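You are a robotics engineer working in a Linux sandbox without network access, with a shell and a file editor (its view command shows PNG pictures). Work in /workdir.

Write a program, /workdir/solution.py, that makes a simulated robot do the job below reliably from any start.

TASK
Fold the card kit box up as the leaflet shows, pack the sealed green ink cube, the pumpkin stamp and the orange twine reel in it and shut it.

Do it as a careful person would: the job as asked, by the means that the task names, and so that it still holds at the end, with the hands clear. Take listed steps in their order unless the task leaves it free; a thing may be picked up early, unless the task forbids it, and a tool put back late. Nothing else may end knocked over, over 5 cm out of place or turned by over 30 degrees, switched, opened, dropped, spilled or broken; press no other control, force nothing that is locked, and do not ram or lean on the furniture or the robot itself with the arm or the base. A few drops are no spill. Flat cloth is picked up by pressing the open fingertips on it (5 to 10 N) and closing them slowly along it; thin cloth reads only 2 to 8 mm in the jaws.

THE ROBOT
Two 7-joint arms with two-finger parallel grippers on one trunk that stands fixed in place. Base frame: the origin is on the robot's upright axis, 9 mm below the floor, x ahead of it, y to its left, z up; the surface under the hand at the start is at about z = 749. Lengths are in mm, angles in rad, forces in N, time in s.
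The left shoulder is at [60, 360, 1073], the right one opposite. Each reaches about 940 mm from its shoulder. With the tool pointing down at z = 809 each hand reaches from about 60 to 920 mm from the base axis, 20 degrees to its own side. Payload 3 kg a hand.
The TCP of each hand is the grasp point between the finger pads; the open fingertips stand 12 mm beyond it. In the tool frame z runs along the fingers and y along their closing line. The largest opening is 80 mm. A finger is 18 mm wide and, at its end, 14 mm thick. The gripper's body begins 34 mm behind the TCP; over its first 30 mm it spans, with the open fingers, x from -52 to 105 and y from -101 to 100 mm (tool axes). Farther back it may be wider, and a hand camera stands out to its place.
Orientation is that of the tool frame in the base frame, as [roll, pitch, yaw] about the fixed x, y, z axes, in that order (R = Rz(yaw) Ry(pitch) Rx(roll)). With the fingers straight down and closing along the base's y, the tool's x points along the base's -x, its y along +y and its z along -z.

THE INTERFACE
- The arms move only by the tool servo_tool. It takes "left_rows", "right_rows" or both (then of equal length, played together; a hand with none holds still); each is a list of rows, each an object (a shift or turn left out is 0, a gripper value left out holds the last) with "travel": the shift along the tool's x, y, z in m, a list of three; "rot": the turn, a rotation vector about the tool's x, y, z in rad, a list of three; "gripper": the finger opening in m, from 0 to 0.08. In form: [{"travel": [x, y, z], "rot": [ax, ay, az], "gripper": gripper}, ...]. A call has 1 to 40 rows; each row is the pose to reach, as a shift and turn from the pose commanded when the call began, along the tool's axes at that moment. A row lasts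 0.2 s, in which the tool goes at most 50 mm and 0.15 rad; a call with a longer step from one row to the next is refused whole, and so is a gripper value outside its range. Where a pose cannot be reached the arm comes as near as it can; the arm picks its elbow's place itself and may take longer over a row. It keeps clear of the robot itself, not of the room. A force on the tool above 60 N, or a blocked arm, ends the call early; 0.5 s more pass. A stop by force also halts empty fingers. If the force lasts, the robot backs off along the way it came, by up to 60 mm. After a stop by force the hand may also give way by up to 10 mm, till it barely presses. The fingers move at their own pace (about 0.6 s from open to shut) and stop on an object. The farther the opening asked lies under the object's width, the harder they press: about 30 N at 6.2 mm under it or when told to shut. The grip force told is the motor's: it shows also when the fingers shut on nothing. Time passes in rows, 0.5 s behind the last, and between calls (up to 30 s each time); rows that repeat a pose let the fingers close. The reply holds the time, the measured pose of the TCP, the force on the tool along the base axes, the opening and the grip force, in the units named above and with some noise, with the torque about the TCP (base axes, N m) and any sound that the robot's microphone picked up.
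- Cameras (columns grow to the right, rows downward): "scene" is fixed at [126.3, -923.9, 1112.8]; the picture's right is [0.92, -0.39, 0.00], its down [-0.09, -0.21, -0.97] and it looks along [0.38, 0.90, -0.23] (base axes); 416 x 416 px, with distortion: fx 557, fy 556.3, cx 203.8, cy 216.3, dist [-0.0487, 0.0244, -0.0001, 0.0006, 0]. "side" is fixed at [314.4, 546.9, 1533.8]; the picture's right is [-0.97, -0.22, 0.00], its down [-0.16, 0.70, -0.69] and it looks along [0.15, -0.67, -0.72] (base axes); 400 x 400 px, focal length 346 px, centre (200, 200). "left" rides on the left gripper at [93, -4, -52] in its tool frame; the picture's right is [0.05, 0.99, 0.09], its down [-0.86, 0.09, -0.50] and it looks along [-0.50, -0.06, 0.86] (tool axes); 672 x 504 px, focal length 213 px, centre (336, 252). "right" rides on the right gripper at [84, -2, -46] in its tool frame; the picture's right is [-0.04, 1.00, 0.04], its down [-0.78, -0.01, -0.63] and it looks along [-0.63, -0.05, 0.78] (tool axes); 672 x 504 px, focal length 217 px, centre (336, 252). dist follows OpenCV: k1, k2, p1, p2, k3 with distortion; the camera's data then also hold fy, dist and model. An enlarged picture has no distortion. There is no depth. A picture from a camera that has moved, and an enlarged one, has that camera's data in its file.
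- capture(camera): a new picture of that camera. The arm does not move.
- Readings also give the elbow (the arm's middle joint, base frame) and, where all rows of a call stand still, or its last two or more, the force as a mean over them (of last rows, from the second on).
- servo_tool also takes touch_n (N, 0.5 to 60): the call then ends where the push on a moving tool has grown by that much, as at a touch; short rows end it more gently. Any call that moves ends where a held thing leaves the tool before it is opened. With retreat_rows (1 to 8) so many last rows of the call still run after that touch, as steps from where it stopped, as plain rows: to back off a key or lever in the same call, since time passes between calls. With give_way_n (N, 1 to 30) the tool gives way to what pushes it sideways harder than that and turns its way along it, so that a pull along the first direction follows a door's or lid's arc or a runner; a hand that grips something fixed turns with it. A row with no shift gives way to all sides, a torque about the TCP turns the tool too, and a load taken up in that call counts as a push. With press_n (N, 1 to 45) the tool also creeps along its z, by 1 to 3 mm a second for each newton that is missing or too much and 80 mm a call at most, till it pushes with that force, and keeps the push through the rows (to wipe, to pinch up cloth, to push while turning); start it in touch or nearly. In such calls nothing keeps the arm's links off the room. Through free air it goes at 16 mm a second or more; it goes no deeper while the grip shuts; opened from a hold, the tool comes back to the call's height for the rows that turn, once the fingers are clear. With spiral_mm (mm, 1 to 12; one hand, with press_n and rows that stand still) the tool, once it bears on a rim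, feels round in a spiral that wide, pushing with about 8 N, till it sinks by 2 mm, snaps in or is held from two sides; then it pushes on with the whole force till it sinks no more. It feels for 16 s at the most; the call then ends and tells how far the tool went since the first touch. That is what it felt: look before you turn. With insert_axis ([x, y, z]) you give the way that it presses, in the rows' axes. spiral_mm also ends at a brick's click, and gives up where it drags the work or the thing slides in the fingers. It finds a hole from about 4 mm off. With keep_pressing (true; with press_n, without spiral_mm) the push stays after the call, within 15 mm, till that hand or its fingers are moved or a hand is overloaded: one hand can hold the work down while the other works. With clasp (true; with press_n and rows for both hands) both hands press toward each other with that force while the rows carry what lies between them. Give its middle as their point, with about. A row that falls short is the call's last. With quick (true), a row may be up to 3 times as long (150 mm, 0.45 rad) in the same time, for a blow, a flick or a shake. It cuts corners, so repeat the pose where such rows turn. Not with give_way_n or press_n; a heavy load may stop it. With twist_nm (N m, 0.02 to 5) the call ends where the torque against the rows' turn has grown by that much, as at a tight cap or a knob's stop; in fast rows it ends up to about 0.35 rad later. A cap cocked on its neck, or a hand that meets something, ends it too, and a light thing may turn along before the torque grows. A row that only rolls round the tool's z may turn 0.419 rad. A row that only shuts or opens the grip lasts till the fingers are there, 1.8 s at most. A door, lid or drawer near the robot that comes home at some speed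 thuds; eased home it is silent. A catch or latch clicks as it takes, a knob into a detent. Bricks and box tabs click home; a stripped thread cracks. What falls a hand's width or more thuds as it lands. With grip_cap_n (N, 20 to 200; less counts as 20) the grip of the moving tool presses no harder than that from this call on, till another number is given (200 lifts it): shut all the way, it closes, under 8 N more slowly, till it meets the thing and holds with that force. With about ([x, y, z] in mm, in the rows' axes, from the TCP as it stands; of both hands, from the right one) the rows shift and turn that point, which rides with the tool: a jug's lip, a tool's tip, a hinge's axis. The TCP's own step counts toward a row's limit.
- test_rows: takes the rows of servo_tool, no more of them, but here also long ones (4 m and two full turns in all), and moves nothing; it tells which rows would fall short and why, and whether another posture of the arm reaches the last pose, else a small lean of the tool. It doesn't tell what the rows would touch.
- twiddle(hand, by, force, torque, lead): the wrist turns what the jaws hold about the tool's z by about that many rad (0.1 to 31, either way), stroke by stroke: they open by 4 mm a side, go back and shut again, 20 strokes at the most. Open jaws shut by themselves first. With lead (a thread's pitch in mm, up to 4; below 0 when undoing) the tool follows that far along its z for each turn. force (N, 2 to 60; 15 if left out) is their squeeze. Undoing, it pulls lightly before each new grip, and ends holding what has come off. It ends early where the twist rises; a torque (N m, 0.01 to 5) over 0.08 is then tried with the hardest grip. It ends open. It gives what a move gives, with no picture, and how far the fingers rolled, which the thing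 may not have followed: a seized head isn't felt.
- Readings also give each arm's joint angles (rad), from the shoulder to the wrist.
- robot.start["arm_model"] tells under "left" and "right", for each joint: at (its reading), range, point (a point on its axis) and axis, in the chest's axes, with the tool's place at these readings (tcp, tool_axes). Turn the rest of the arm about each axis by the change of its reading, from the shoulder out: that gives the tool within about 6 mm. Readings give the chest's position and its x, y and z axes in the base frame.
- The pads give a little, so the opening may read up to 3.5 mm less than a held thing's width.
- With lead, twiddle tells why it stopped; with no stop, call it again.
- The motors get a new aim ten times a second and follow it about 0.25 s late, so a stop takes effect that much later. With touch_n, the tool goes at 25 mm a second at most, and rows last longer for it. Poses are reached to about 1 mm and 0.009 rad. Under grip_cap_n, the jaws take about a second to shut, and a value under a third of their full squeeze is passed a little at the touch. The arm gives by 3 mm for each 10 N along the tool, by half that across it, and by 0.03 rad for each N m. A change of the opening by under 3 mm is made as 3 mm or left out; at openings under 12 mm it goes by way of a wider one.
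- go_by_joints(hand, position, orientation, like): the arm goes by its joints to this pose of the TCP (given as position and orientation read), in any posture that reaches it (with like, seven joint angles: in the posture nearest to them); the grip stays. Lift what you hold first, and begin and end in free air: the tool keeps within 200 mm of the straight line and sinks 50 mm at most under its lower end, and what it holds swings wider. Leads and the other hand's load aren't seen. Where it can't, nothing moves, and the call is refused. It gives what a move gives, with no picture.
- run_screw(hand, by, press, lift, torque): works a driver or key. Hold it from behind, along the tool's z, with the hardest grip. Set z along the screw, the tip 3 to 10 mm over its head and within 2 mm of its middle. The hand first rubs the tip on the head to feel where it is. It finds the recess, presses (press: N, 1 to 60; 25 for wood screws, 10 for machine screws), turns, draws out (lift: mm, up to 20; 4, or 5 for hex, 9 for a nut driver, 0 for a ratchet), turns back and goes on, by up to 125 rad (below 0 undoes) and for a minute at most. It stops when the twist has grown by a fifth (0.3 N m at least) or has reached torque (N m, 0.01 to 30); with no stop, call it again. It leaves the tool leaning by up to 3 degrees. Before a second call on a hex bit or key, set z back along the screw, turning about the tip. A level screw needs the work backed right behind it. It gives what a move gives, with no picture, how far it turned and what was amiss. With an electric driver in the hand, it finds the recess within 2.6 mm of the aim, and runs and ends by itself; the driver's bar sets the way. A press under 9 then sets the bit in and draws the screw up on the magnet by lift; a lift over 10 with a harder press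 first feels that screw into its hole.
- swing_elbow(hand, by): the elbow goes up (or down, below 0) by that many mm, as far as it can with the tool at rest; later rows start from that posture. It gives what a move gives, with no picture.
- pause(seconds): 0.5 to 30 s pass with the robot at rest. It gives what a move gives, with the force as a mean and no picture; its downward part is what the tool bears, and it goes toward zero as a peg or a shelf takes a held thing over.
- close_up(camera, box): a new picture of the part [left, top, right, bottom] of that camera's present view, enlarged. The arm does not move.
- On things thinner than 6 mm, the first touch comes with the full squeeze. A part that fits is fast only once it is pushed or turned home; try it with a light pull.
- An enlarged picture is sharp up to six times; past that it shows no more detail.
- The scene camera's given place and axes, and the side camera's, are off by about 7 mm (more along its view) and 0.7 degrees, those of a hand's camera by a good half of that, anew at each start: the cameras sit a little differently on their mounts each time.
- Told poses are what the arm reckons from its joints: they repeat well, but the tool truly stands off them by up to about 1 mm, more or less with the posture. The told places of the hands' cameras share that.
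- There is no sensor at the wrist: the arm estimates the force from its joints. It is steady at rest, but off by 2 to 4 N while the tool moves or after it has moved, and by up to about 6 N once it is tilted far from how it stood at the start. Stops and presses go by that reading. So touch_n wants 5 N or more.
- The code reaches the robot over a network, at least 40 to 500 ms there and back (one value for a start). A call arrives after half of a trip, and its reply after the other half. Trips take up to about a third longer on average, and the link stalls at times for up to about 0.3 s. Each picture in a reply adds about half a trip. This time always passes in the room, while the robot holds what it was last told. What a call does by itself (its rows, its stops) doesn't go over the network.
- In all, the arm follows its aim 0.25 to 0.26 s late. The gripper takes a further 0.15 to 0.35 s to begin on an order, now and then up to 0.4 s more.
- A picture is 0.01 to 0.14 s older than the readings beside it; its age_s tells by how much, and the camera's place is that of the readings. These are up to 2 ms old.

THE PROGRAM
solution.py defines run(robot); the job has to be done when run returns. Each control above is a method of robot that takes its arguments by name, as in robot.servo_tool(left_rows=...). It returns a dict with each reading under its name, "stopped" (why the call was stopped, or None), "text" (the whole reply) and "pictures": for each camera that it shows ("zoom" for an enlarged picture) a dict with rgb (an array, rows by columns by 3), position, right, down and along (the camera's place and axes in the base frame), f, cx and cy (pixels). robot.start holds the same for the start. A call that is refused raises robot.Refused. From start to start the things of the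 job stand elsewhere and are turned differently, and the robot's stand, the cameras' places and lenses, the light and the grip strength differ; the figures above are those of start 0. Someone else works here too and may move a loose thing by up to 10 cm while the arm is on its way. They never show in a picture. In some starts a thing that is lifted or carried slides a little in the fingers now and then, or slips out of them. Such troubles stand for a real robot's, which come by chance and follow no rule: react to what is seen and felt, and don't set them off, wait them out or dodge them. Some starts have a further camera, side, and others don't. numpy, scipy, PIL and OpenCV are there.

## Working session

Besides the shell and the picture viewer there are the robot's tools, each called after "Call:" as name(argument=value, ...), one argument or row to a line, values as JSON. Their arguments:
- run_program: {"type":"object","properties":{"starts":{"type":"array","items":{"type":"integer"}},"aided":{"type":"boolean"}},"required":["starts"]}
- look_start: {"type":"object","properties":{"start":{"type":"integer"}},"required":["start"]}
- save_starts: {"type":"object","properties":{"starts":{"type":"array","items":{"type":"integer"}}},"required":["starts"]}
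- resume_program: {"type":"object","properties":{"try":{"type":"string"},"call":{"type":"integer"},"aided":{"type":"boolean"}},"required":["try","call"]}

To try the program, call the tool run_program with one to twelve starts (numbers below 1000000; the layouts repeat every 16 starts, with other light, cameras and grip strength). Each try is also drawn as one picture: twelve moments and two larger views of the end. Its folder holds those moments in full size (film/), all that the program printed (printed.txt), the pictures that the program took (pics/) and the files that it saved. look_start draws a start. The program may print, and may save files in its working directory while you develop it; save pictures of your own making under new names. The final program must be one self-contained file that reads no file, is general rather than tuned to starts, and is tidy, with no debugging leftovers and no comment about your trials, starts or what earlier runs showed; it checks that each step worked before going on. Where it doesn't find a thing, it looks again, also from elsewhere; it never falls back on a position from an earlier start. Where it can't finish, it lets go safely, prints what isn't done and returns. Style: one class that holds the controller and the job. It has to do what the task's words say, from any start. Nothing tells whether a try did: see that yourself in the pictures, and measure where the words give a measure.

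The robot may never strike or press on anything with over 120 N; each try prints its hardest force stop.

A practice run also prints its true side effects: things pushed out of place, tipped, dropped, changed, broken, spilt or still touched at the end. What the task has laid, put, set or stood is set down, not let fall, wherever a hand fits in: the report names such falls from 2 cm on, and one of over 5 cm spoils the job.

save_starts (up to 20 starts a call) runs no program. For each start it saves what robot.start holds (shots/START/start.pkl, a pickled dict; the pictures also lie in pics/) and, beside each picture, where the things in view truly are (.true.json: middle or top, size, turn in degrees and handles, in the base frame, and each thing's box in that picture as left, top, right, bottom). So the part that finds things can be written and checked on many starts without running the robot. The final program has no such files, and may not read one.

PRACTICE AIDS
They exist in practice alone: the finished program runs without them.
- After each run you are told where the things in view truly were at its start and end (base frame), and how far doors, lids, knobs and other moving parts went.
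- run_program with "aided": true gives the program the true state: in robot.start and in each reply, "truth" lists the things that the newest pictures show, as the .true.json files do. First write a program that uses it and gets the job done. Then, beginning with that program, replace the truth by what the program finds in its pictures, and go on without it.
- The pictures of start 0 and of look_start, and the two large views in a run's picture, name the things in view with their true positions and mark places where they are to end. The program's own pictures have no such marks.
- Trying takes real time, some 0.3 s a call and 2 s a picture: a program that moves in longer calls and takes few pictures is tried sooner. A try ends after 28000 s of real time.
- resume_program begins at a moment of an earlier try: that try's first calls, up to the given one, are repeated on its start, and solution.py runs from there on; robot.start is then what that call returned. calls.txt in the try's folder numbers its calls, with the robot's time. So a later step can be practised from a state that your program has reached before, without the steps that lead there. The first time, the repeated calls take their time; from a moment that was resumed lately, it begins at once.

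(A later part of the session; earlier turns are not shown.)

```bash
cd /workdir; W=140 tmp/s 078 104 '^# 10' 48 | grep -vE 'releas|let |stand'; tmp/s 078 98 '^# 11' 34 | grep -vE 'releas|let |stand'
```

```text
== 104
# 10 pack('ink cube',) call 469 t785 elbow552
470 hover r[-58 -233 176] F[2 0 -2] g79 |
472 hover r[-57 -234 176] F[1 1 1] g79 |
~ ink cube [345 -112 110 34 34 26]
~ stamp [431 -100 -17 42 30 27]
~ twine reel [527 -75 -0 37 37 30]
474 hover r[-156 -242 67] F[2 2 -1] g79 |
476 pick r[-154 -241 50] F[3 2 0] g52 |
477 pick r[-154 -241 25] F[2 2 0] g52 |
478 pick r[-154 -241 25] F[3 1 -2] g33 |
479 pack r[-153 -241 71] F[1 -1 -3] g33 |
480 hover r[-0 29 71] F[0 0 -2] g33 |
~ locate q0.68 at[547 237 732] -14 Rbe=88 Lbe=88 bw=46 lid=14 Rw=49 Lw=55 fl=89
483 pack r[-20 -88 83] F[1 2 -2] g33 |
484 hover r[-0 29 84] F[3 0 1] g33 |
~ locate q0.97 at[547 234 732] -13 Rbe=88 Lbe=88 bw=43 lid=23 Rw=46 Lw=48 fl=89
487 pack r[-0 30 39] F[2 1 0] g33 |
488 pack r[-0 30 38] F[0 0 0] g33 |
! pack: the ink cube was not set down on the floor of the box
~ locate q1.00 at[546 232 732] -13 Rbe=88 Lbe=88 bw=44 lid=19 Rw=46 Lw=50 fl=89
497 hover r[-18 -353 176] F[2 1 -1] g80 |
499 hover r[-17 -353 176] F[2 1 1] g80 |
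~ ink cube [527 -73 26 34 30 27]
~ stamp [431 -99 -17 42 30 27]
501 hover r[ 54 -301 66] F[0 0 -2] g80 |
503 pick r[ 55 -303 50] F[1 2 -1] g52 |
504 pick r[ 55 -303 25] F[1 0 -2] g49 |
505 pick r[ 55 -303 25] F[1 0 -2] g36 |
506 pack r[ 55 -303 71] F[3 1 0] g36 |
507 hover r[-0 29 72] F[3 1 0] g36 |
~ locate q0.99 at[546 232 732] -13 Rbe=88 Lbe=87 bw=44 lid=17 Rw=47 Lw=49 fl=89
510 pack r[-0 30 46] F[0 -2 14] g36 |
511 pack r[-0 30 46] F[2 0 1] g36 |
! pack: the ink cube was not set down on the floor of the box
~ locate q1.00 at[547 233 732] -13 Rbe=88 Lbe=87 bw=46 lid=15 Rw=47 Lw=49 fl=91
520 hover r[-20 -354 177] F[1 2 0] g80 |
522 hover r[-20 -354 177] F[3 1 -1] g80 |
== 98
# 11 pack('stamp',) call 357 t592 elbow544
358 hover r[ 65 -260 176] F[0 0 1] g80 |
360 hover r[ 66 -260 176] F[-1 -1 2] g80 |
~ stamp [566 -137 114 43 31 26]
~ twine reel [508 -127 0 35 36 30]
362 hover r[ 43 -264 66] F[1 1 2] g80 |
364 pick r[ 43 -262 49] F[-1 1 3] g56 |
365 pick r[ 43 -261 19] F[-1 0 2] g49 |
366 pick r[ 43 -261 19] F[-1 0 2] g32 |
367 pack r[ 43 -261 65] F[-1 -1 1] g26 |
! stopped in row 3 (right hand): the held thing left the tool; the commanded pose is now the measured one
368 pack l[-0 235 161] F[1 -1 0] g80 |
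369 pack r[ 43 -260 65] F[0 1 1] g0 |
370 hover r[-39 -6 65] F[1 -4 2] g0 |
~ locate q0.99 at[523 126 741] -0 Rbe=89 Lbe=86 bw=43 lid=17 Rw=50 Lw=44 fl=92
373 pack r[-39 -6 33] F[0 0 0] g0 |
374 pack r[-38 -7 14] F[-2 -1 3] g0 |
! pack: the stamp was not set down on the floor of the box
~ locate q1.00 at[522 126 741] -0 Rbe=89 Lbe=86 bw=44 lid=15 Rw=50 Lw=44 fl=90
381 hover r[ 66 -258 176] F[0 1 0] g79 |
383 hover r[ 67 -259 176] F[-1 -1 0] g79 |
~ stamp [567 -140 22 32 42 27]
~ twine reel [508 -127 1 35 36 30]
385 hover r[ 47 -265 66] F[0 0 2] g79 |
387 pick r[ 46 -263 50] F[0 0 2] g50 |
388 pick r[ 46 -263 19] F[0 2 2] g50 |
389 pick r[ 46 -263 19] F[0 1 2] g32 |
390 pack r[ 45 -263 65] F[0 0 -1] g32 |
391 hover r[-39 -6 64] F[-1 -2 0] g32 |
~ locate q0.93 at[523 126 741] -0 Rbe=89 Lbe=86 bw=43 lid=17 Rw=50 Lw=45 fl=92
394 pack r[-39 -6 32] F[0 0 2] g32 |
```

```bash
cd /workdir && tmp/c 078 104 'out of reach' 3 1; tmp/s 078 104 '^# 2' 36 | grep -vE 'releas|let |stand'; grep -E '^(#|~ loc)' runs/078_start104/log.txt | sed -n '12,36p' | cut -c1-48 | paste -sd';'; tmp/c 078 104 'refused' 5 1
```

```text
== 104
46 push_blank:764 l[-5. 203.3 13.8] F[0 1 1] g29.4 w-1.8 |
47 push_blank:767 l[-9.5 205.8 55.6] F[-1 1 1] g29.4 w-2.0 |
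48 hover:709 l[-53.9 107.2 113.] F[0 0 1] g80.0 w-2.9 |
! left hand out of reach, approached as far as the arm can: row 4 (row 4: joint 5, 6 at its end (1 is at the shoulder); short by 25.0 mm and 0.017 rad
== 104
# 2 fold_side(1,) call 138 t257 elbow542
139 hold r[ 0 -43 82] F[1 1 0] g59 |
140 press r[-0 -43 25] F[2 1 0] g59 |
141 press r[-0 -43 16] F[1 0 27] g60 |
142 press r[-0 -43 16] F[2 -1 37] g60 |
143 pry l[88 44 74] F[-2 0 1] g74 H38 |
144 pry l[88 44 22] F[-2 -1 0] g74 H37 |
145 feel l[88 44 15] F[-3 1 8] g73 H37 |
146 pry l[85 44 16] F[-1 0 3] g74 H37 |
147 pry l[79 45 15] F[9 0 3] g75 H37 |
148 pry l[77 45 15] F[11 2 3] g76 H38 |
149 pry l[76 46 15] F[12 4 3] g76 H37 |
150 pry l[75 46 15] F[16 5 3] g76 H39 |
151 pry l[74 44 15] F[14 -1 3] g76 H41 |
152 pry l[58 44 46] F[-2 3 0] g74 H40 |
153 pry l[84 44 34] F[-2 0 2] g74 H41 |
154 pry l[87 44 22] F[-3 0 0] g74 H40 |
155 feel l[88 44 15] F[-4 3 8] g73 H40 |
156 pry l[85 44 16] F[-1 -1 3] g74 H40 |
157 pry l[78 44 15] F[3 1 7] g74 H40 |
158 pry l[75 44 15] F[7 -1 3] g75 H40 |
159 pry l[73 45 15] F[16 -1 2] g76 H41 |
160 pry l[73 44 15] F[12 -1 2] g76 H41 |
161 pry l[57 44 46] F[0 0 -2] g74 H40 |
162 pry l[84 44 35] F[-3 0 2] g74 H40 |
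163 pry l[88 44 22] F[-3 2 2] g74 H41 |
164 feel l[88 44 15] F[-4 1 6] g73 H40 |
165 pry l[86 44 15] F[1 -1 2] g74 H40 |
166 pry l[78 44 15] F[4 1 6] g74 H40 |
167 pry l[74 44 15] F[5 1 7] g75 H40 |
168 pry l[73 44 15] F[15 1 3] g76 H40 |
169 pry l[72 44 15] F[14 -1 4] g76 H39 |
170 pry l[58 44 46] F[-2 1 1] g74 H38 |
171 pry l[84 44 35] F[-3 -2 1] g74 H38 |
172 pry l[85 44 20] F[-2 0 3] g74 H38 |
173 fold l[34 44 41] F[-1 -1 1] g49 H38 |
174 fold l[80 44 84] F[-1 0 2] g49 H38 |
~ locate q1.00 at[511.8 168.7 732.6] 0.9 Ls=62;# 2 fold_side(1,) call 138 t257 elbow542;~ locate q1.00 at[507. 168.5 732.6] 2.0 Rs=1 Ls=;~ locate q1.00 at[506.9 168.4 732.6] 2.0 Rs=0 Ls;~ locate q1.00 at[502.9 169.2 732.6] 3.1 Rs=59 L;# 3 fold_ears('left',) call 225 t389 elbow541;~ locate q1.00 at[502.6 169.2 732.6] 3.0 Rs=59 L;# 4 fold_ears('right',) call 240 t412 elbow584;~ locate q1.00 at[502.2 169.5 732.6] 3.1 Rs=60 L;# 5 fold_front() call 254 t434 elbow582;~ locate q0.99 at[499.7 170.9 732.6] 3.0 Rs=60 L;~ locate q1.00 at[498.3 171.3 732.6] 3.1 Rs=89 L;~ locate q1.00 at[499.6 183.5 732.6] 3.1 Rs=89 L;# 6 tuck_back_ears() call 332 t563 elbow603;~ locate q0.96 at[505.8 130.2 732.6] 0.4 Rbe=59 ;~ locate q0.98 at[505.7 130.4 732.6] 0.5 Rbe=88 ;# 7 crease_back_wall() call 354 t599 elbow573;~ locate q0.95 at[505.4 129.4 732.6] 0.2 Rbe=88 ;# 8 fold_lid_rims() call 389 t653 elbow559;~ locate q1.00 at[505.2 128. 732.6] -0.7 Rbe=88 ;# 9 raise_lid() call 455 t763 elbow552;~ locate q1.00 at[504.8 127.2 732.6] -0.5 Rbe=88;# 10 pack('ink cube',) call 469 t785 elbow552;~ locate q0.68 at[547.4 237.8 732.6] -14.5 Rbe=8;~ locate q0.97 at[547. 234.1 732.6] -13.9 Rbe=88
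== 104
! pack: the ink cube was not found
555 release:311 r[-68.7 -392.1 299.6] F[2 0 -1] g80.0 w-0.4 |
556 release:311 l[-5.6 215.8 169.9] F[-1 -1 1] g80.0 w-0.9 |
557 let_go:1353 l[-5.9 214.9 171.] F[-1 0 0] g80.0 w-0.9 r[-68.5 -392.2 300.2] F[1 0 -1] g80.0 w-0.4 |
558 stand_by:324 l[-0.1 234.5 161.9] F[-3 1 0] g80.0 w-0.9 r[-1.9 -75.9 130.7] F[1 0 -1] g80.0 w0.7 |
! refused travel:280 it found no way there; nothing moved
```

```bash
cd /workdir && wc -l src/* && cat src/0head.py src/1motion.py
```

```text
  144 src/0head.py
  190 src/1motion.py
  283 src/2vision.py
  180 src/3slide.py
  331 src/4fold.py
  123 src/5pack.py
   90 src/6shut.py
   61 src/8main.py
   84 src/harness.py
 1486 total
"""Fold the card kit box as its leaflet shows, pack the three goods in it and shut it.

Lengths are in mm, angles in degrees, forces in N.  Waypoints are (TCP, tool axes, finger gap)
in the box's frame: its origin lies on the table under the middle of the box's floor, v points
to the lid, u to the side that is far from the robot once the blank lies at its work place.
The right hand then works at the front of the box and the left hand at its back.
"""
import re

import cv2
import numpy as np
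from scipy.spatial.transform import Rotation

LEFT, RIGHT = 'left', 'right'
END = {LEFT: 1, RIGHT: -1}
SIDE = {1: 'far', -1: 'near'}
CARD = 3.0


def vec(*values):
    return np.array(values, float)


def cos(angle):
    return np.cos(np.radians(angle))


def sin(angle):
    return np.sin(np.radians(angle))


def wrap(angle, period=360):
    return (angle + period / 2) % period - period / 2


def rx(a):
    return np.array([[1, 0, 0], [0, cos(a), -sin(a)], [0, sin(a), cos(a)]])


def ry(a):
    return np.array([[cos(a), 0, sin(a)], [0, 1, 0], [-sin(a), 0, cos(a)]])


def rz(a):
    return np.array([[cos(a), -sin(a), 0], [sin(a), cos(a), 0], [0, 0, 1]])


def facing(azimuth, lean_to=0, lean=0):
    """Tool axes, fingers down, camera toward azimuth, the wrist leaning toward lean_to."""
    return rz(lean_to) @ ry(lean) @ rz(azimuth - lean_to) @ np.diag([1.0, -1.0, -1.0])


def outward(hand, lean):
    """Tool axes with the camera and the wrist's lean toward the hand's own end of the box."""
    return facing(90 * END[hand], 90 * END[hand], lean)


def at(point, axes, gap=None, x=0, y=0, z=12):
    """The waypoint that brings the tool's point (x, y, z), by default the tips, to a point."""
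    return vec(*point) - axes @ vec(x, y, z), axes, gap


def rectangle(u0, u1, v0, v1):
    return [(u0, v0), (u1, v0), (u1, v1), (u0, v1)]


def mirrored(half):
    return half + [(-u, v) for u, v in reversed(half)]


def prism(outline, low, high, cuts=1):
    """Points round the foot and the top of an upright prism, each edge cut into pieces."""
    corners = np.array(outline, float)
    ring = np.linspace(corners, np.roll(corners, -1, 0), cuts, endpoint=False).reshape(-1, 2)
    return np.vstack([np.c_[ring, np.full(len(ring), z)] for z in (low, high)])


def pattern():
    """The blank's panels: the parent, a point on the crease, its direction, the rim's points."""
    panels = {
        'floor': (None, (0, 0), (1, 0), rectangle(-76.5, 76.5, -66.5, 66)),
        'front wall': ('floor', (0, -66.5), (-1, 0), rectangle(-78.5, 78.5, -108.5, -66.5)),
        'wall top': ('front wall', (0, -107.5), (-1, 0), rectangle(-74.5, 74.5, -114.5, -107.5)),
        'inner wall': ('wall top', (0, -114.5), (-1, 0), mirrored([(74, -114.5), (71, -154.5)])),
        'back wall': ('floor', (0, 66), (1, 0), rectangle(-77, 77, 66, 108.5)),
        'lid': ('back wall', (0, 107), (1, 0), rectangle(-73.5, 73.5, 107, 231)),
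        'flap': ('lid', (0, 230.5), (1, 0), mirrored([(67.5, 230.5), (55.5, 263.5)])),
    }
    for k, name in SIDE.items():
        halves = {
            'side': ('floor', (76.5, 0), (0, -k), rectangle(76.5, 118, -64, 64)),
            'front ear': (f'{name} side', (0, -63.5), (-1, 0),
                          [(80, -63.5), (116, -63.5), (116, -96), (106, -117), (80, -117)]),
            'back ear': (f'{name} side', (0, 63.5), (1, 0),
                         [(80, 63.5), (116, 63.5), (116, 91), (106, 112), (80, 112)]),
            'tab': ('inner wall', (0, -154.5), (-1, 0), rectangle(26, 58, -157.5, -154)),
            'wing': ('lid', (73.5, 0), (0, -k), [(73.5, 114.5), (82, 118), (93, 129.5),
                                                 (105.3, 150.5), (105.3, 212), (73.5, 224)]),
        }
        for part, (parent, (u, v), axis, outline) in halves.items():
            panels[f'{name} {part}'] = (parent, (k * u, v), axis, [(k * a, b) for a, b in outline])
    return {name: (*panel[:3], prism(panel[3], 0, CARD, 4)) for name, panel in panels.items()}


PANELS = pattern()
TRAY = prism(rectangle(-57, 57, -121, 121), 0, 0)
CELL = 4
GRID = np.dstack(np.meshgrid(np.arange(100, 1150, CELL), np.arange(-650, 900, CELL),
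                             indexing='ij')).astype(float)

# Two-finger pushes on the flat blank's rim: u, v, direction, finger gap, and the lever of the
# push about the blank's centroid, which decides how sharply the blank turns as it slides.
CENTROID, GYRATION = 47j, 138
PUSHES = [(k * u, v, 90 + k * (direction - 90), gap, k * lever) for k in SIDE
          for u, v, direction, gap, lever in (
              (117, 35, 181, 80, 0), (117, -42, 179, 80, -112), (118, 0, 180, 80, -68),
              (105.3, 181, 180, 30, 134), (0, -157.5, 90, 80, 0), (0, -157.5, 90, 80, 37),
              (0, 263.5, 270, 76, 0), (0, 263.5, 270, 76, 35))]

# The goods' usual length, width and height, and their places in the box: u, v, hand azimuth.
CUBE, STAMP, REEL = 'ink cube', 'stamp', 'twine reel'
SIZES = {CUBE: (32, 32, 22), STAMP: (44, 32, 24), REEL: (38, 38, 26)}
PLACES = {CUBE: (0, 30, (270,)), STAMP: (-39, -7, (180, 360)), REEL: (41, -4, (180, 360))}


class KitBoxJob:
    """The controller for both arms and the job that it does."""

    def __init__(self, robot):
        self.robot = robot
        self.state = robot.start
        self.arm_model = robot.start['arm_model']
        self.aim = {hand: self.measured(hand) for hand in END}
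        self.origin = vec(0, 0, 740)
        self.yaw = 0.0
        self.folds = dict.fromkeys(PANELS, 0.0)
        self.locked = {}
        self.packed = set()
        self.clicks = 0
        self.white = {}
        self.mount = {hand: np.zeros(6) for hand in END}
        self.tray = None
        self.clearance = {}

    # ------------------------------------------------------------------ moving

    def measured(self, hand):
        axes = Rotation.from_euler('xyz', self.state[f'{hand}_orientation']).as_matrix()
        return vec(*self.state[f'{hand}_position']), axes

    def pose(self, hand, measured=False):
        """A hand's commanded or measured pose in the box's frame."""
        position, axes = self.measured(hand) if measured else self.aim[hand]
        return rz(-self.yaw) @ (position - self.origin), rz(-self.yaw) @ axes

    def in_base(self, waypoint):
        return self.origin + rz(self.yaw) @ waypoint[0], rz(self.yaw) @ waypoint[1]

    def over(self, x, y, height, azimuth, gap=None):
        """The waypoint with the fingertips straight over a base-frame spot on the table."""
        spot = rz(-self.yaw) @ vec(x - self.origin[0], y - self.origin[1], height)
        return at(spot, facing(azimuth - self.yaw), gap)

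    def shifted(self, hand, du=0, dv=0, dz=0, gap=None):
        position, axes = self.pose(hand)
        return position + (du, dv, dz), axes, gap

    def force(self, hand):
        return rz(-self.yaw) @ self.state[f'{hand}_wrist_force']

    def gap(self, hand):
        return self.state[f'{hand}_finger_gap']

    def interpolate(self, waypoints, speed):
        """Cut the ways into steps of one row each; the hands reach their waypoints together."""
        paths = {hand: [self.shifted(hand)] for hand in waypoints}
        for i in range(max(map(len, waypoints.values()))):
            legs = []
            for hand, points in waypoints.items():
                position, axes, gap = points[min(i, len(points) - 1)]
                begin, turned, _ = paths[hand][-1]
                turn = Rotation.from_matrix(turned.T @ axes).as_rotvec()
                legs.append((hand, begin, turned, position - begin, turn, gap))
            count = 1 + int(max(max(np.linalg.norm(leg[3]) / (speed * 0.2),
                                    np.linalg.norm(leg[4]) / 0.14) for leg in legs))
            for hand, begin, turned, shift, turn, gap in legs:
                for share in np.arange(1, count + 1) / count:
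                    axes = turned @ Rotation.from_rotvec(turn * share).as_matrix()
                    paths[hand].append((begin + shift * share, axes, gap))
        return {hand: path[1:] for hand, path in paths.items()}

    def play(self, paths, options):
        """Send one call's rows; gives why the hands did not get to their end, or None."""
        rows = {f'{hand}_rows': [] for hand in paths}
        for hand, path in paths.items():
            begin, turned = self.pose(hand)
            for position, axes, gap in path:
                rows[f'{hand}_rows'].append({
                    'travel': list(turned.T @ (position - begin) / 1000),
                    'rot': list(Rotation.from_matrix(turned.T @ axes).as_rotvec()),
                    **({} if gap is None else {'gripper': gap / 1000})})
        self.state = self.robot.servo_tool(**rows, **options)
        self.aim.update({hand: self.in_base(path[-1]) for hand, path in paths.items()})
        self.clicks += self.state['text'].partition('heard:')[2].split('\n')[0].count('click')
        if 'out of reach' in self.state['text']:
            return 'a pose was out of reach'
        return self.state['stopped']

    def move(self, left=(), right=(), speed=200, rest=0, **options):
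        """Lead the hands through their waypoints.  Tells whether a touch ended the move.

        Card that springs out of the fingers stops the robot too; then both hands carry on.
        """
        waypoints = {hand: points for hand, points in ((LEFT, left), (RIGHT, right)) if points}
        paths = {hand: path + path[-1:] * rest
                 for hand, path in self.interpolate(waypoints, speed).items()}
        while any(paths.values()):
            stop = self.play({hand: path[:40] for hand, path in paths.items()}, options)
            if not stop:
                paths = {hand: path[40:] for hand, path in paths.items()}
                continue
            holders = {hand: [self.shifted(hand)] for hand in END if hand not in paths}
            self.aim = {hand: self.measured(hand) for hand in END}
            if 'as much as was asked' in self.state['text']:
                return True
            if 'held thing left' not in stop:
                raise RuntimeError(stop)
            if holders:
                self.move(**holders, speed=20)
            row = max(int(re.search(r'\d+', stop + ' 1')[0]), 1)
            paths = self.interpolate({hand: path[row - 1:] or path[-1:]
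                                      for hand, path in paths.items()}, speed)
        return False

    def go(self, hand, *waypoints, **options):
        return self.move(**{hand: waypoints}, **options)

    def kinematics(self, hand, joints):
        """The TCP, the tool's axes and the Jacobian for seven joint angles."""
        model = self.arm_model[hand]
        turn, shift, lines = np.eye(3), vec(*self.state['chest position']), []
        for axis, point, angle in zip(np.array(model['axis']), np.array(model['point']),
                                      joints - model['at']):
            lines.append((turn @ axis, turn @ point + shift))
            step = Rotation.from_rotvec(axis * angle).as_matrix()
            turn, shift = turn @ step, shift + turn @ (point - step @ point)
        tcp = turn @ model['tcp'] + shift
        jacobian = np.array([np.r_[np.cross(a, tcp - p) / 300, a] for a, p in lines]).T
        return tcp, turn @ np.transpose(model['tool_axes']), jacobian

    def posture_for(self, hand, position, axes, roll):
        """Joint angles that reach a pose with the forearm rolled so far, or None."""
        low, high = np.transpose(self.arm_model[hand]['range'])
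        for wrist in (-0.8, -2.6, 1.0):
            joints = vec(0, 0.8, 0.6, 2, roll, 0.6, wrist)
            for _ in range(60):
                tcp, turned, jacobian = self.kinematics(hand, joints)
                miss = np.r_[(position - tcp) / 300,
                             Rotation.from_matrix(axes @ turned.T).as_rotvec()]
                if np.linalg.norm(miss) < 1e-3:
                    return joints
                jacobian[:, 4] = 0
                step = jacobian.T @ np.linalg.solve(jacobian @ jacobian.T + 1e-4 * np.eye(6), miss)
                joints = np.clip(joints + step * min(1, 0.4 / abs(step).max()), low, high)
        return None

    def travel(self, hand, waypoint, roll=-0.9):
        """Go through free air by the joints, ending with the forearm rolled so far (rad).

        More roll puts the elbow out and the wrist clear of the other arm; less of it keeps the
        elbow off the room's wall.
        """
        position, axes = self.in_base(waypoint)
        posture = {}
        for share in (1, 0.7, 0.4):
            joints = self.posture_for(hand, position, axes, roll * share)
            if joints is not None:
                posture['like'] = list(joints)
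                break
        self.state = self.robot.go_by_joints(
            hand=hand, position=list(position),
            orientation=list(Rotation.from_matrix(axes).as_euler('xyz')), **posture)
        self.aim[hand] = position, axes
        if self.state['stopped']:
            self.aim = {hand: self.measured(hand) for hand in END}
            raise RuntimeError(self.state['stopped'])

    def inward(self, hand):
        """The level direction from a hand to its shoulder."""
        way = rz(-self.yaw) @ (self.arm_model[hand]['point'][0] - self.aim[hand][0]) * (1, 1, 0)
        return way / np.linalg.norm(way)

    def press(self, hand, waypoint, newtons):
        """Press straight down with a force, at the waypoint where the fingertips just touch.

        The arm gives both upward and away from its shoulder, which the aim makes up for.
        """
        position, axes, gap = waypoint
        self.go(hand, (position + (0, 0, 8), axes, gap))
        wanted, inward = self.force(hand) + (0, 0, newtons), self.inward(hand)
        self.go(hand, waypoint, (position + newtons * (0.1 * inward - (0, 0, 0.4)), axes, gap),
                speed=20)
        excess = self.force(hand) - wanted
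        if np.linalg.norm(excess) > 4:
            mend = excess * (0.2, 0.2, 0.45) - 0.1 * inward * excess[2]
            self.go(hand, self.shifted(hand, *np.clip(mend, -8, 8)), speed=10)

    def release(self, hand, *onward):
        """Take a hand's push off without dragging what it holds, lift it and go on."""
        position, axes = self.pose(hand, measured=True)[0], self.pose(hand)[1]
        self.go(hand, (position, axes, None), (position + (0, 0, 8), axes, None), speed=60)
        if onward:
            self.go(hand, *onward)

    def feel(self, hand, waypoint):
        """Ease the fingers down a little past a waypoint; gives how far over it they rest."""
        self.go(hand, (waypoint[0] - (0, 0, 2), *waypoint[1:]), speed=8)
        return self.pose(hand, measured=True)[0][2] - waypoint[0][2]

    def stand_by(self, expected=None, behind=(0, 235)):
        """Lift the hands to their look-outs before and behind the box, and look at it."""
        lookouts = {LEFT: at((*behind, 150), outward(LEFT, 0), 80),
                    RIGHT: at((0, -75, 120), outward(RIGHT, 5), 80)}
        self.move(**{hand: [point] for hand, point in lookouts.items()}, speed=240)
        for hand, point in lookouts.items():
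            self.aim[hand] = self.measured(hand)
            if not -1.3 < self.state[f'{hand}_joint angles'][4] < -0.6:
                self.travel(hand, point)
        self.locate(expected)

    def require(self, name, low, high=180):
        if not low <= self.folds[name] <= high:
            raise RuntimeError(f'the {name} stands at {self.folds[name]:.0f} degrees')
```

```bash
cd /workdir && cat src/5pack.py src/6shut.py src/8main.py
```

```text
    # ------------------------------------------------------------------ packing

    def goods_likeness(self, view):
        """How much each pixel off the box looks like goods rather than tray or table."""
        box = self.silhouette([self.project(view, solid) for solid in self.box_solids()],
                              view['warm'].shape)
        likeness = np.maximum(np.clip((view['warm'] - 0.45) / 0.45, 0, 1),
                              np.clip(view['green'], 0, 1))
        return np.where(cv2.dilate(box, np.ones((9, 9))), np.float32('nan'), likeness)

    def fit_good(self, name, start, spread, views):
        """Fit x, y, yaw, length, width and the top's height of one of the goods to the views."""
        def draw(values, view):
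            x, y, yaw, length, width, top = values
            solid = prism(unit * (length / 2, width / 2), 4, top)
            return [self.project(view, solid @ rz(yaw).T + (x, y, self.origin[2]))]

        turns = np.arange(0, 360, 20)
        unit = np.c_[cos(turns), sin(turns)] if name == REEL else np.array(rectangle(-1, 1, -1, 1))
        return self.fit(draw, start, spread, views, list(map(self.goods_likeness, views)),
                        (10, 8, 6, 4, 3, 3))

    def search_goods(self, views):
        """The goods that lie outside the box, by name, each as fit_good gives it."""
        for view in views:
            view['goods'] = self.goods_likeness(view)
        goods, warm, green = (np.nan_to_num(self.plan_view(views, key, 27))
                              for key in ('goods', 'warm', 'green'))
        goods *= (self.clearance['tall'] > 12) & (self.clearance['rim'] > 12)
        likely = (cv2.blur(goods, (17, 17)) < 0.65) * (1 - self.clearance['tray'] / 300)
        colours = {CUBE: green > 0.5, STAMP: warm > 2, REEL: (warm > 1.05) & (green < 0.5)}
        found = {}
        for name in [name for name in colours if name not in self.packed]:
            score = likely * cv2.GaussianBlur(goods * (1 + colours[name]), (0, 0), 1.8)
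            length, width, height = SIZES[name]
            while name not in found and score.max() > 0.8:
                spot = GRID[np.unravel_index(score.argmax(), score.shape)]
                score *= np.linalg.norm(GRID - spot, axis=2) > 32
                fits = [self.fit_good(name, vec(*spot, yaw, length, width, height + 4),
                                      (10, 10, 40, 3, 3, 2), views) for yaw in range(0, 180, 30)]
                values, quality = max(fits, key=lambda result: result[1])
                if quality > 0.5:
                    found[name] = values
                    likely = likely * (np.linalg.norm(GRID - values[:2], axis=2) > 32)
        return found

    def find_goods(self, name):
        """Look over the tray, then round it, till the named one of the goods is seen."""
        tray, box = complex(*self.tray[:2]), complex(*self.origin[:2])
        for spot, height in ((tray, 165), ((tray + box) / 2, 200), (tray - 60, 280)):
            views = []
            for azimuth in (270, 180):
                self.hover(RIGHT, spot, height, azimuth, 80)
                views.append(self.snap(RIGHT))
            goods = self.search_goods(views)
            if name in goods:
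                return goods
        raise RuntimeError(f'the {name} was not found')

    def choose_grip(self, name, goods):
        """The hand's turn against a thing and the width to grip, with most room for the fingers."""
        x, y, yaw, length, width, _ = goods[name]
        others = [values for other, values in goods.items() if other != name]
        grips = []
        for turn in range(0, 360, 15 if name == REEL else 90):
            span = length if turn % 180 == 90 else width
            azimuth = 260 + wrap(yaw + turn - 260)
            heading = np.exp(1j * np.radians(azimuth))
            fingers = complex(x, y) + heading * 1j * (span / 2 + 16) * vec(1, -1)
            body = complex(x, y) + heading * np.array([105, 100j, -100j])
            room = min([12, self.room('tall', body).min() - 15]
                       + [abs(fingers - complex(*o[:2])).min() - np.hypot(*o[3:5]) / 2 - 10
                          for o in others])
            if 135 < azimuth < 375:
                grips.append((room - abs(azimuth - 240) / 30 - 2 * span, turn, span))
        return max(grips)[1:]

    def pick(self, name):
        """Grip one of the goods; gives the fingertips' height over its foot and its span."""
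        goods = self.find_goods(name)
        turn, span = self.choose_grip(name, goods)
        values = goods[name]
        self.hover(RIGHT, complex(*values[:2]), 55, 260 + wrap(values[2] + turn - 260), 80)
        values, quality = self.fit_good(name, values, (4, 4, 6, 0.1, 0.1, 0.1), [self.snap(RIGHT)])
        if quality < 0.5:
            raise RuntimeError(f'the {name} is no longer where it was seen')
        x, y, azimuth = values[0], values[1], values[2] + turn
        tips = prism(rectangle(-9, 9, -span / 2 - 23, span / 2 + 23), 0, 0) @ rz(azimuth).T
        tips = (tips + (x, y, 0) - self.tray) @ rz(self.tray[2])
        height = 8 if (abs(tips[:, :2]) < (44, 104)).all() else 13.5
        self.go(RIGHT, self.over(x, y, 38, azimuth, min(span + 18, 80)), rest=2)
        if self.go(RIGHT, self.over(x, y, height, azimuth), speed=25, touch_n=7):
            raise RuntimeError(f'a finger met something beside the {name}')
        self.go(RIGHT, self.shifted(RIGHT, gap=0), rest=3, grip_cap_n=22)
        if not -12 < self.gap(RIGHT) - span < 7:
            raise RuntimeError(f'the {name} is not squarely between the fingers')
        return height - 4, span

    def pack(self, name):
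        """Carry one of the goods low over the wall and set it down on the box's floor."""
        foot, span = self.pick(name)
        width = self.gap(RIGHT)
        u, v, azimuths = PLACES[name]
        azimuth = min(azimuths, key=lambda a: abs(a - self.azimuth(RIGHT)))
        for height in (foot + 50, foot + 62, foot + 70):
            self.go(RIGHT, self.shifted(RIGHT, dz=height + 12 - self.pose(RIGHT)[0][2]), speed=100)
            spot = self.origin + rz(self.yaw) @ (u, v, 0)
            self.hover(RIGHT, complex(*spot[:2]), height, azimuth + self.yaw)
            self.locate()
            if np.linalg.norm(self.pose(RIGHT)[0][:2] - (u, v)) < 6:
                break
        else:
            raise RuntimeError('the box does not stay in its place')
        self.go(RIGHT, at((u, v, foot + CARD + 14), facing(azimuth)), speed=80)
        landed = self.go(RIGHT, at((u, v, foot - 4), facing(azimuth)), speed=20, touch_n=5)
        height = self.pose(RIGHT, measured=True)[0][2] - 12 - foot - CARD
        if not landed or height > 13 or abs(self.gap(RIGHT) - width) > 6:
            raise RuntimeError(f'the {name} was not set down on the floor of the box')
        self.go(RIGHT, self.shifted(RIGHT, gap=max(width, span) + 12), rest=3)
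        self.packed.add(name)
        self.go(RIGHT, self.shifted(RIGHT, dz=35), self.shifted(RIGHT, 0, -15, 60), speed=100)
        self.stand_by()

    # ------------------------------------------------------------------ shutting

    def lid_opening(self):
        return 180 - self.folds['back wall'] - self.folds['lid']

    def lower_lid(self):
        """Push the lid over with the left palm, squeeze both wings in and lower them in the box."""
        def far(u, opening, lean=0, back=0):
            axes, tilt = ry(lean) @ facing(127), rx(17 - opening)
            tcp = vec(u - (axes @ (8.75, -14, 12))[0], 35, 0)
            tcp[2] = (34 + ((72 if lean else 22, 0, 0) - tcp) @ axes[:, 2]) / axes[2, 2]
            ridge = vec(0, 66 + back - 123.5 * cos(opening), 43.8 + 123.5 * sin(opening))
            return ridge + tilt @ tcp, tilt @ axes, 0

        def near(u, opening, lean=0):
            return at((-u, 66 - 98 * cos(opening) - 35 * sin(opening),
                       42.5 + 98 * sin(opening) - 35 * cos(opening)),
                      rx(7 - opening / 2) @ facing(180, 180, lean), 20, x=-8.75, y=-24)

        wide, aside = 53, at((-150, -140, 85), facing(215), 20)
        self.carry_box()
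        self.hold_wall(25, lean=26)
        self.go(LEFT, (vec(60, 245, 120), facing(127), 0), (vec(116, 235, 90), facing(127), 0))
        self.go(LEFT, (vec(118, 112, 90), facing(127), 0), speed=100)
        self.go(LEFT, far(101, wide), speed=60)
        self.release(RIGHT, self.shifted(RIGHT, -20, -40, 28, 20), aside)
        try:
            self.folds.update({'back wall': 90, 'lid': 35})
            self.locate()
            self.move([far(101, wide)], [near(150, wide), near(104, wide)])
            self.move([far(85, wide)], [near(85, wide)], speed=30)
            for u in (69, 67, 65):
                self.move([far(u, wide, 21)], [near(u + 1, wide, 8)], speed=20)
                if (self.force(LEFT) - self.force(RIGHT))[0] > 16:
                    break
            for opening in (40, 33, 26):
                self.move([far(u, opening, 21)], [near(u + 1, opening, 8)], speed=25)
                if (self.force(LEFT) + self.force(RIGHT))[2] > 16:
                    self.move([far(u, wide, 21)], [near(u + 1, wide, 8)], speed=40)
                    raise RuntimeError('a wing came down on a wall')
        except RuntimeError:
            self.folds.update({'back wall': 47, 'lid': 25})
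            self.move([far(104, wide)], [self.shifted(RIGHT, -40)], speed=40)
            self.go(RIGHT, self.shifted(RIGHT, -30), aside)
            self.go(LEFT, far(104, wide, back=60), (vec(100, 140, 160), facing(127), 0),
                    (vec(80, 240, 160), facing(127), 0), speed=100)
            raise
        self.move([far(97, 26)], [near(100, 26, 8)], speed=30)
        self.go(LEFT, far(97, 23), speed=20)
        self.move([self.shifted(LEFT, 5, 0, 30), self.shifted(LEFT, 0, 100, 40)],
                  [self.shifted(RIGHT, -10, -30, 10), at((-110, -130, 95), facing(225))])
        self.folds.update({'back wall': 88, 'far wing': 88, 'near wing': 88})
        self.stand_by({'lid': 68, 'far wing': 88, 'near wing': 88})
        if self.lid_opening() > 35:
            raise RuntimeError('the lid sprang open again')

    def tuck_flap(self):
        """Square the box between the hands, guide the flap behind the wall and press the lid."""
        def back(v, z):
            return at((0, v, z), outward(LEFT, 12), 80, x=-8.75)

        def front(v, z):
            return at((0, v, z), outward(RIGHT, 12), 70, x=-8.75)

        self.move([back(110, 80), back(80, 15)], [front(-95, 70), front(-82, 28)])
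        self.move([back(74, 15)], [front(-64, 28)], speed=40)
        self.move([back(72, 15)], [front(-60, 28)], speed=20)
        self.origin += rz(self.yaw) @ (0, 6, 0)
        self.go(RIGHT, front(-72, 28), front(-72, 53), front(-54, 53), speed=60)
        self.go(RIGHT, front(-54, 41), speed=40)
        self.go(LEFT, back(75, 20), back(75, 70), self.on_lid(90, 60, 58, 25))
        for lid in (70, 76, 82):
            self.go(LEFT, self.on_lid(90, lid, 58, 25), speed=20)
            if self.force(LEFT)[2] > 22:
                raise RuntimeError('the flap came down on the front wall')
        self.release(RIGHT, self.shifted(RIGHT, 0, -40, 22))
        self.go(LEFT, self.on_lid(90, 94, 58, 25), speed=20, rest=5)
        self.release(LEFT)
        self.folds.update({'back wall': 90, 'flap': 90})
        self.stand_by({'lid': 90, 'far wing': 88, 'near wing': 88})

    def shut(self):
        if self.lid_opening() > 35:
            self.lower_lid()
        self.tuck_flap()
        for k in SIDE:
            self.require(f'{SIDE[k]} wing', 70)
        if self.lid_opening() > 4:
            raise RuntimeError('the lid does not lie flush')

    # ------------------------------------------------------------------ the job

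    def let_go(self):
        """Set down what is held, open the fingers and lift both hands."""
        for hand in (RIGHT, LEFT):
            self.aim[hand] = self.measured(hand)
            if self.state[f'{hand}_gripper_force'] > 10 and self.gap(hand) < 60:
                if self.gap(hand) > 19:
                    self.go(hand, self.shifted(hand, dz=10 - self.pose(hand)[0][2]), touch_n=6)
                self.go(hand, self.shifted(hand, gap=self.gap(hand) + 18), rest=3)
            self.release(hand)
        self.move(**{hand: [self.shifted(hand, dz=max(110 - self.pose(hand)[0][2], 1))]
                     for hand in END}, speed=80)

    def attempt(self, panels, step, *arguments):
        """Do a step; after a setback let go, measure the panels it works on and try again."""
        for setbacks in range(5):
            try:
                if setbacks:
                    self.let_go()
                    if step != self.lay_out:
                        self.stand_by({name: angle for name, angle in self.folds.items()
                                       if name.endswith(panels) and name not in self.locked})
                step(*arguments)
                return True
            except (RuntimeError, self.robot.Refused) as setback:
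                print(f'{step.__name__}: {setback}')
        return False

    def steps(self):
        """The leaflet's steps: their names, the panels they bend, and the calls that do them."""
        return [('laying the blank out', (), self.lay_out),
                ('folding the near side up', 'near side', self.fold_side, -1),
                ('folding the far side up', 'far side', self.fold_side, 1),
                ('folding the back ears in', 'back ear', self.fold_ears, LEFT),
                ('folding the front ears in', 'front ear', self.fold_ears, RIGHT),
                ('locking the front wall', ('front wall', 'wall top', 'inner wall', 'side'),
                 self.fold_front),
                ('squaring the back ears', 'back ear', self.tuck_back_ears),
                ('folding the back wall', ('back wall', 'flap'), self.crease_back_wall),
                ('folding the wings and the flap', 'wing', self.fold_lid_rims),
                ('raising the lid', 'back wall', self.raise_lid),
                *((f'packing the {name}', (), self.pack, name) for name in PLACES),
                ('shutting the box', ('back wall', 'lid', 'wing'), self.shut)]

    def run(self):
        steps = self.steps()
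        while steps and self.attempt(*steps[0][1:]):
            del steps[0]
        if not steps:
            print('The box is folded, packed and shut.')
            return
        try:
            self.let_go()
        except (RuntimeError, self.robot.Refused) as setback:
            print(f'let_go: {setback}')
        print('Not done: ' + ', '.join(step[0] for step in steps) + '.')


def run(robot):
    KitBoxJob(robot).run()
```

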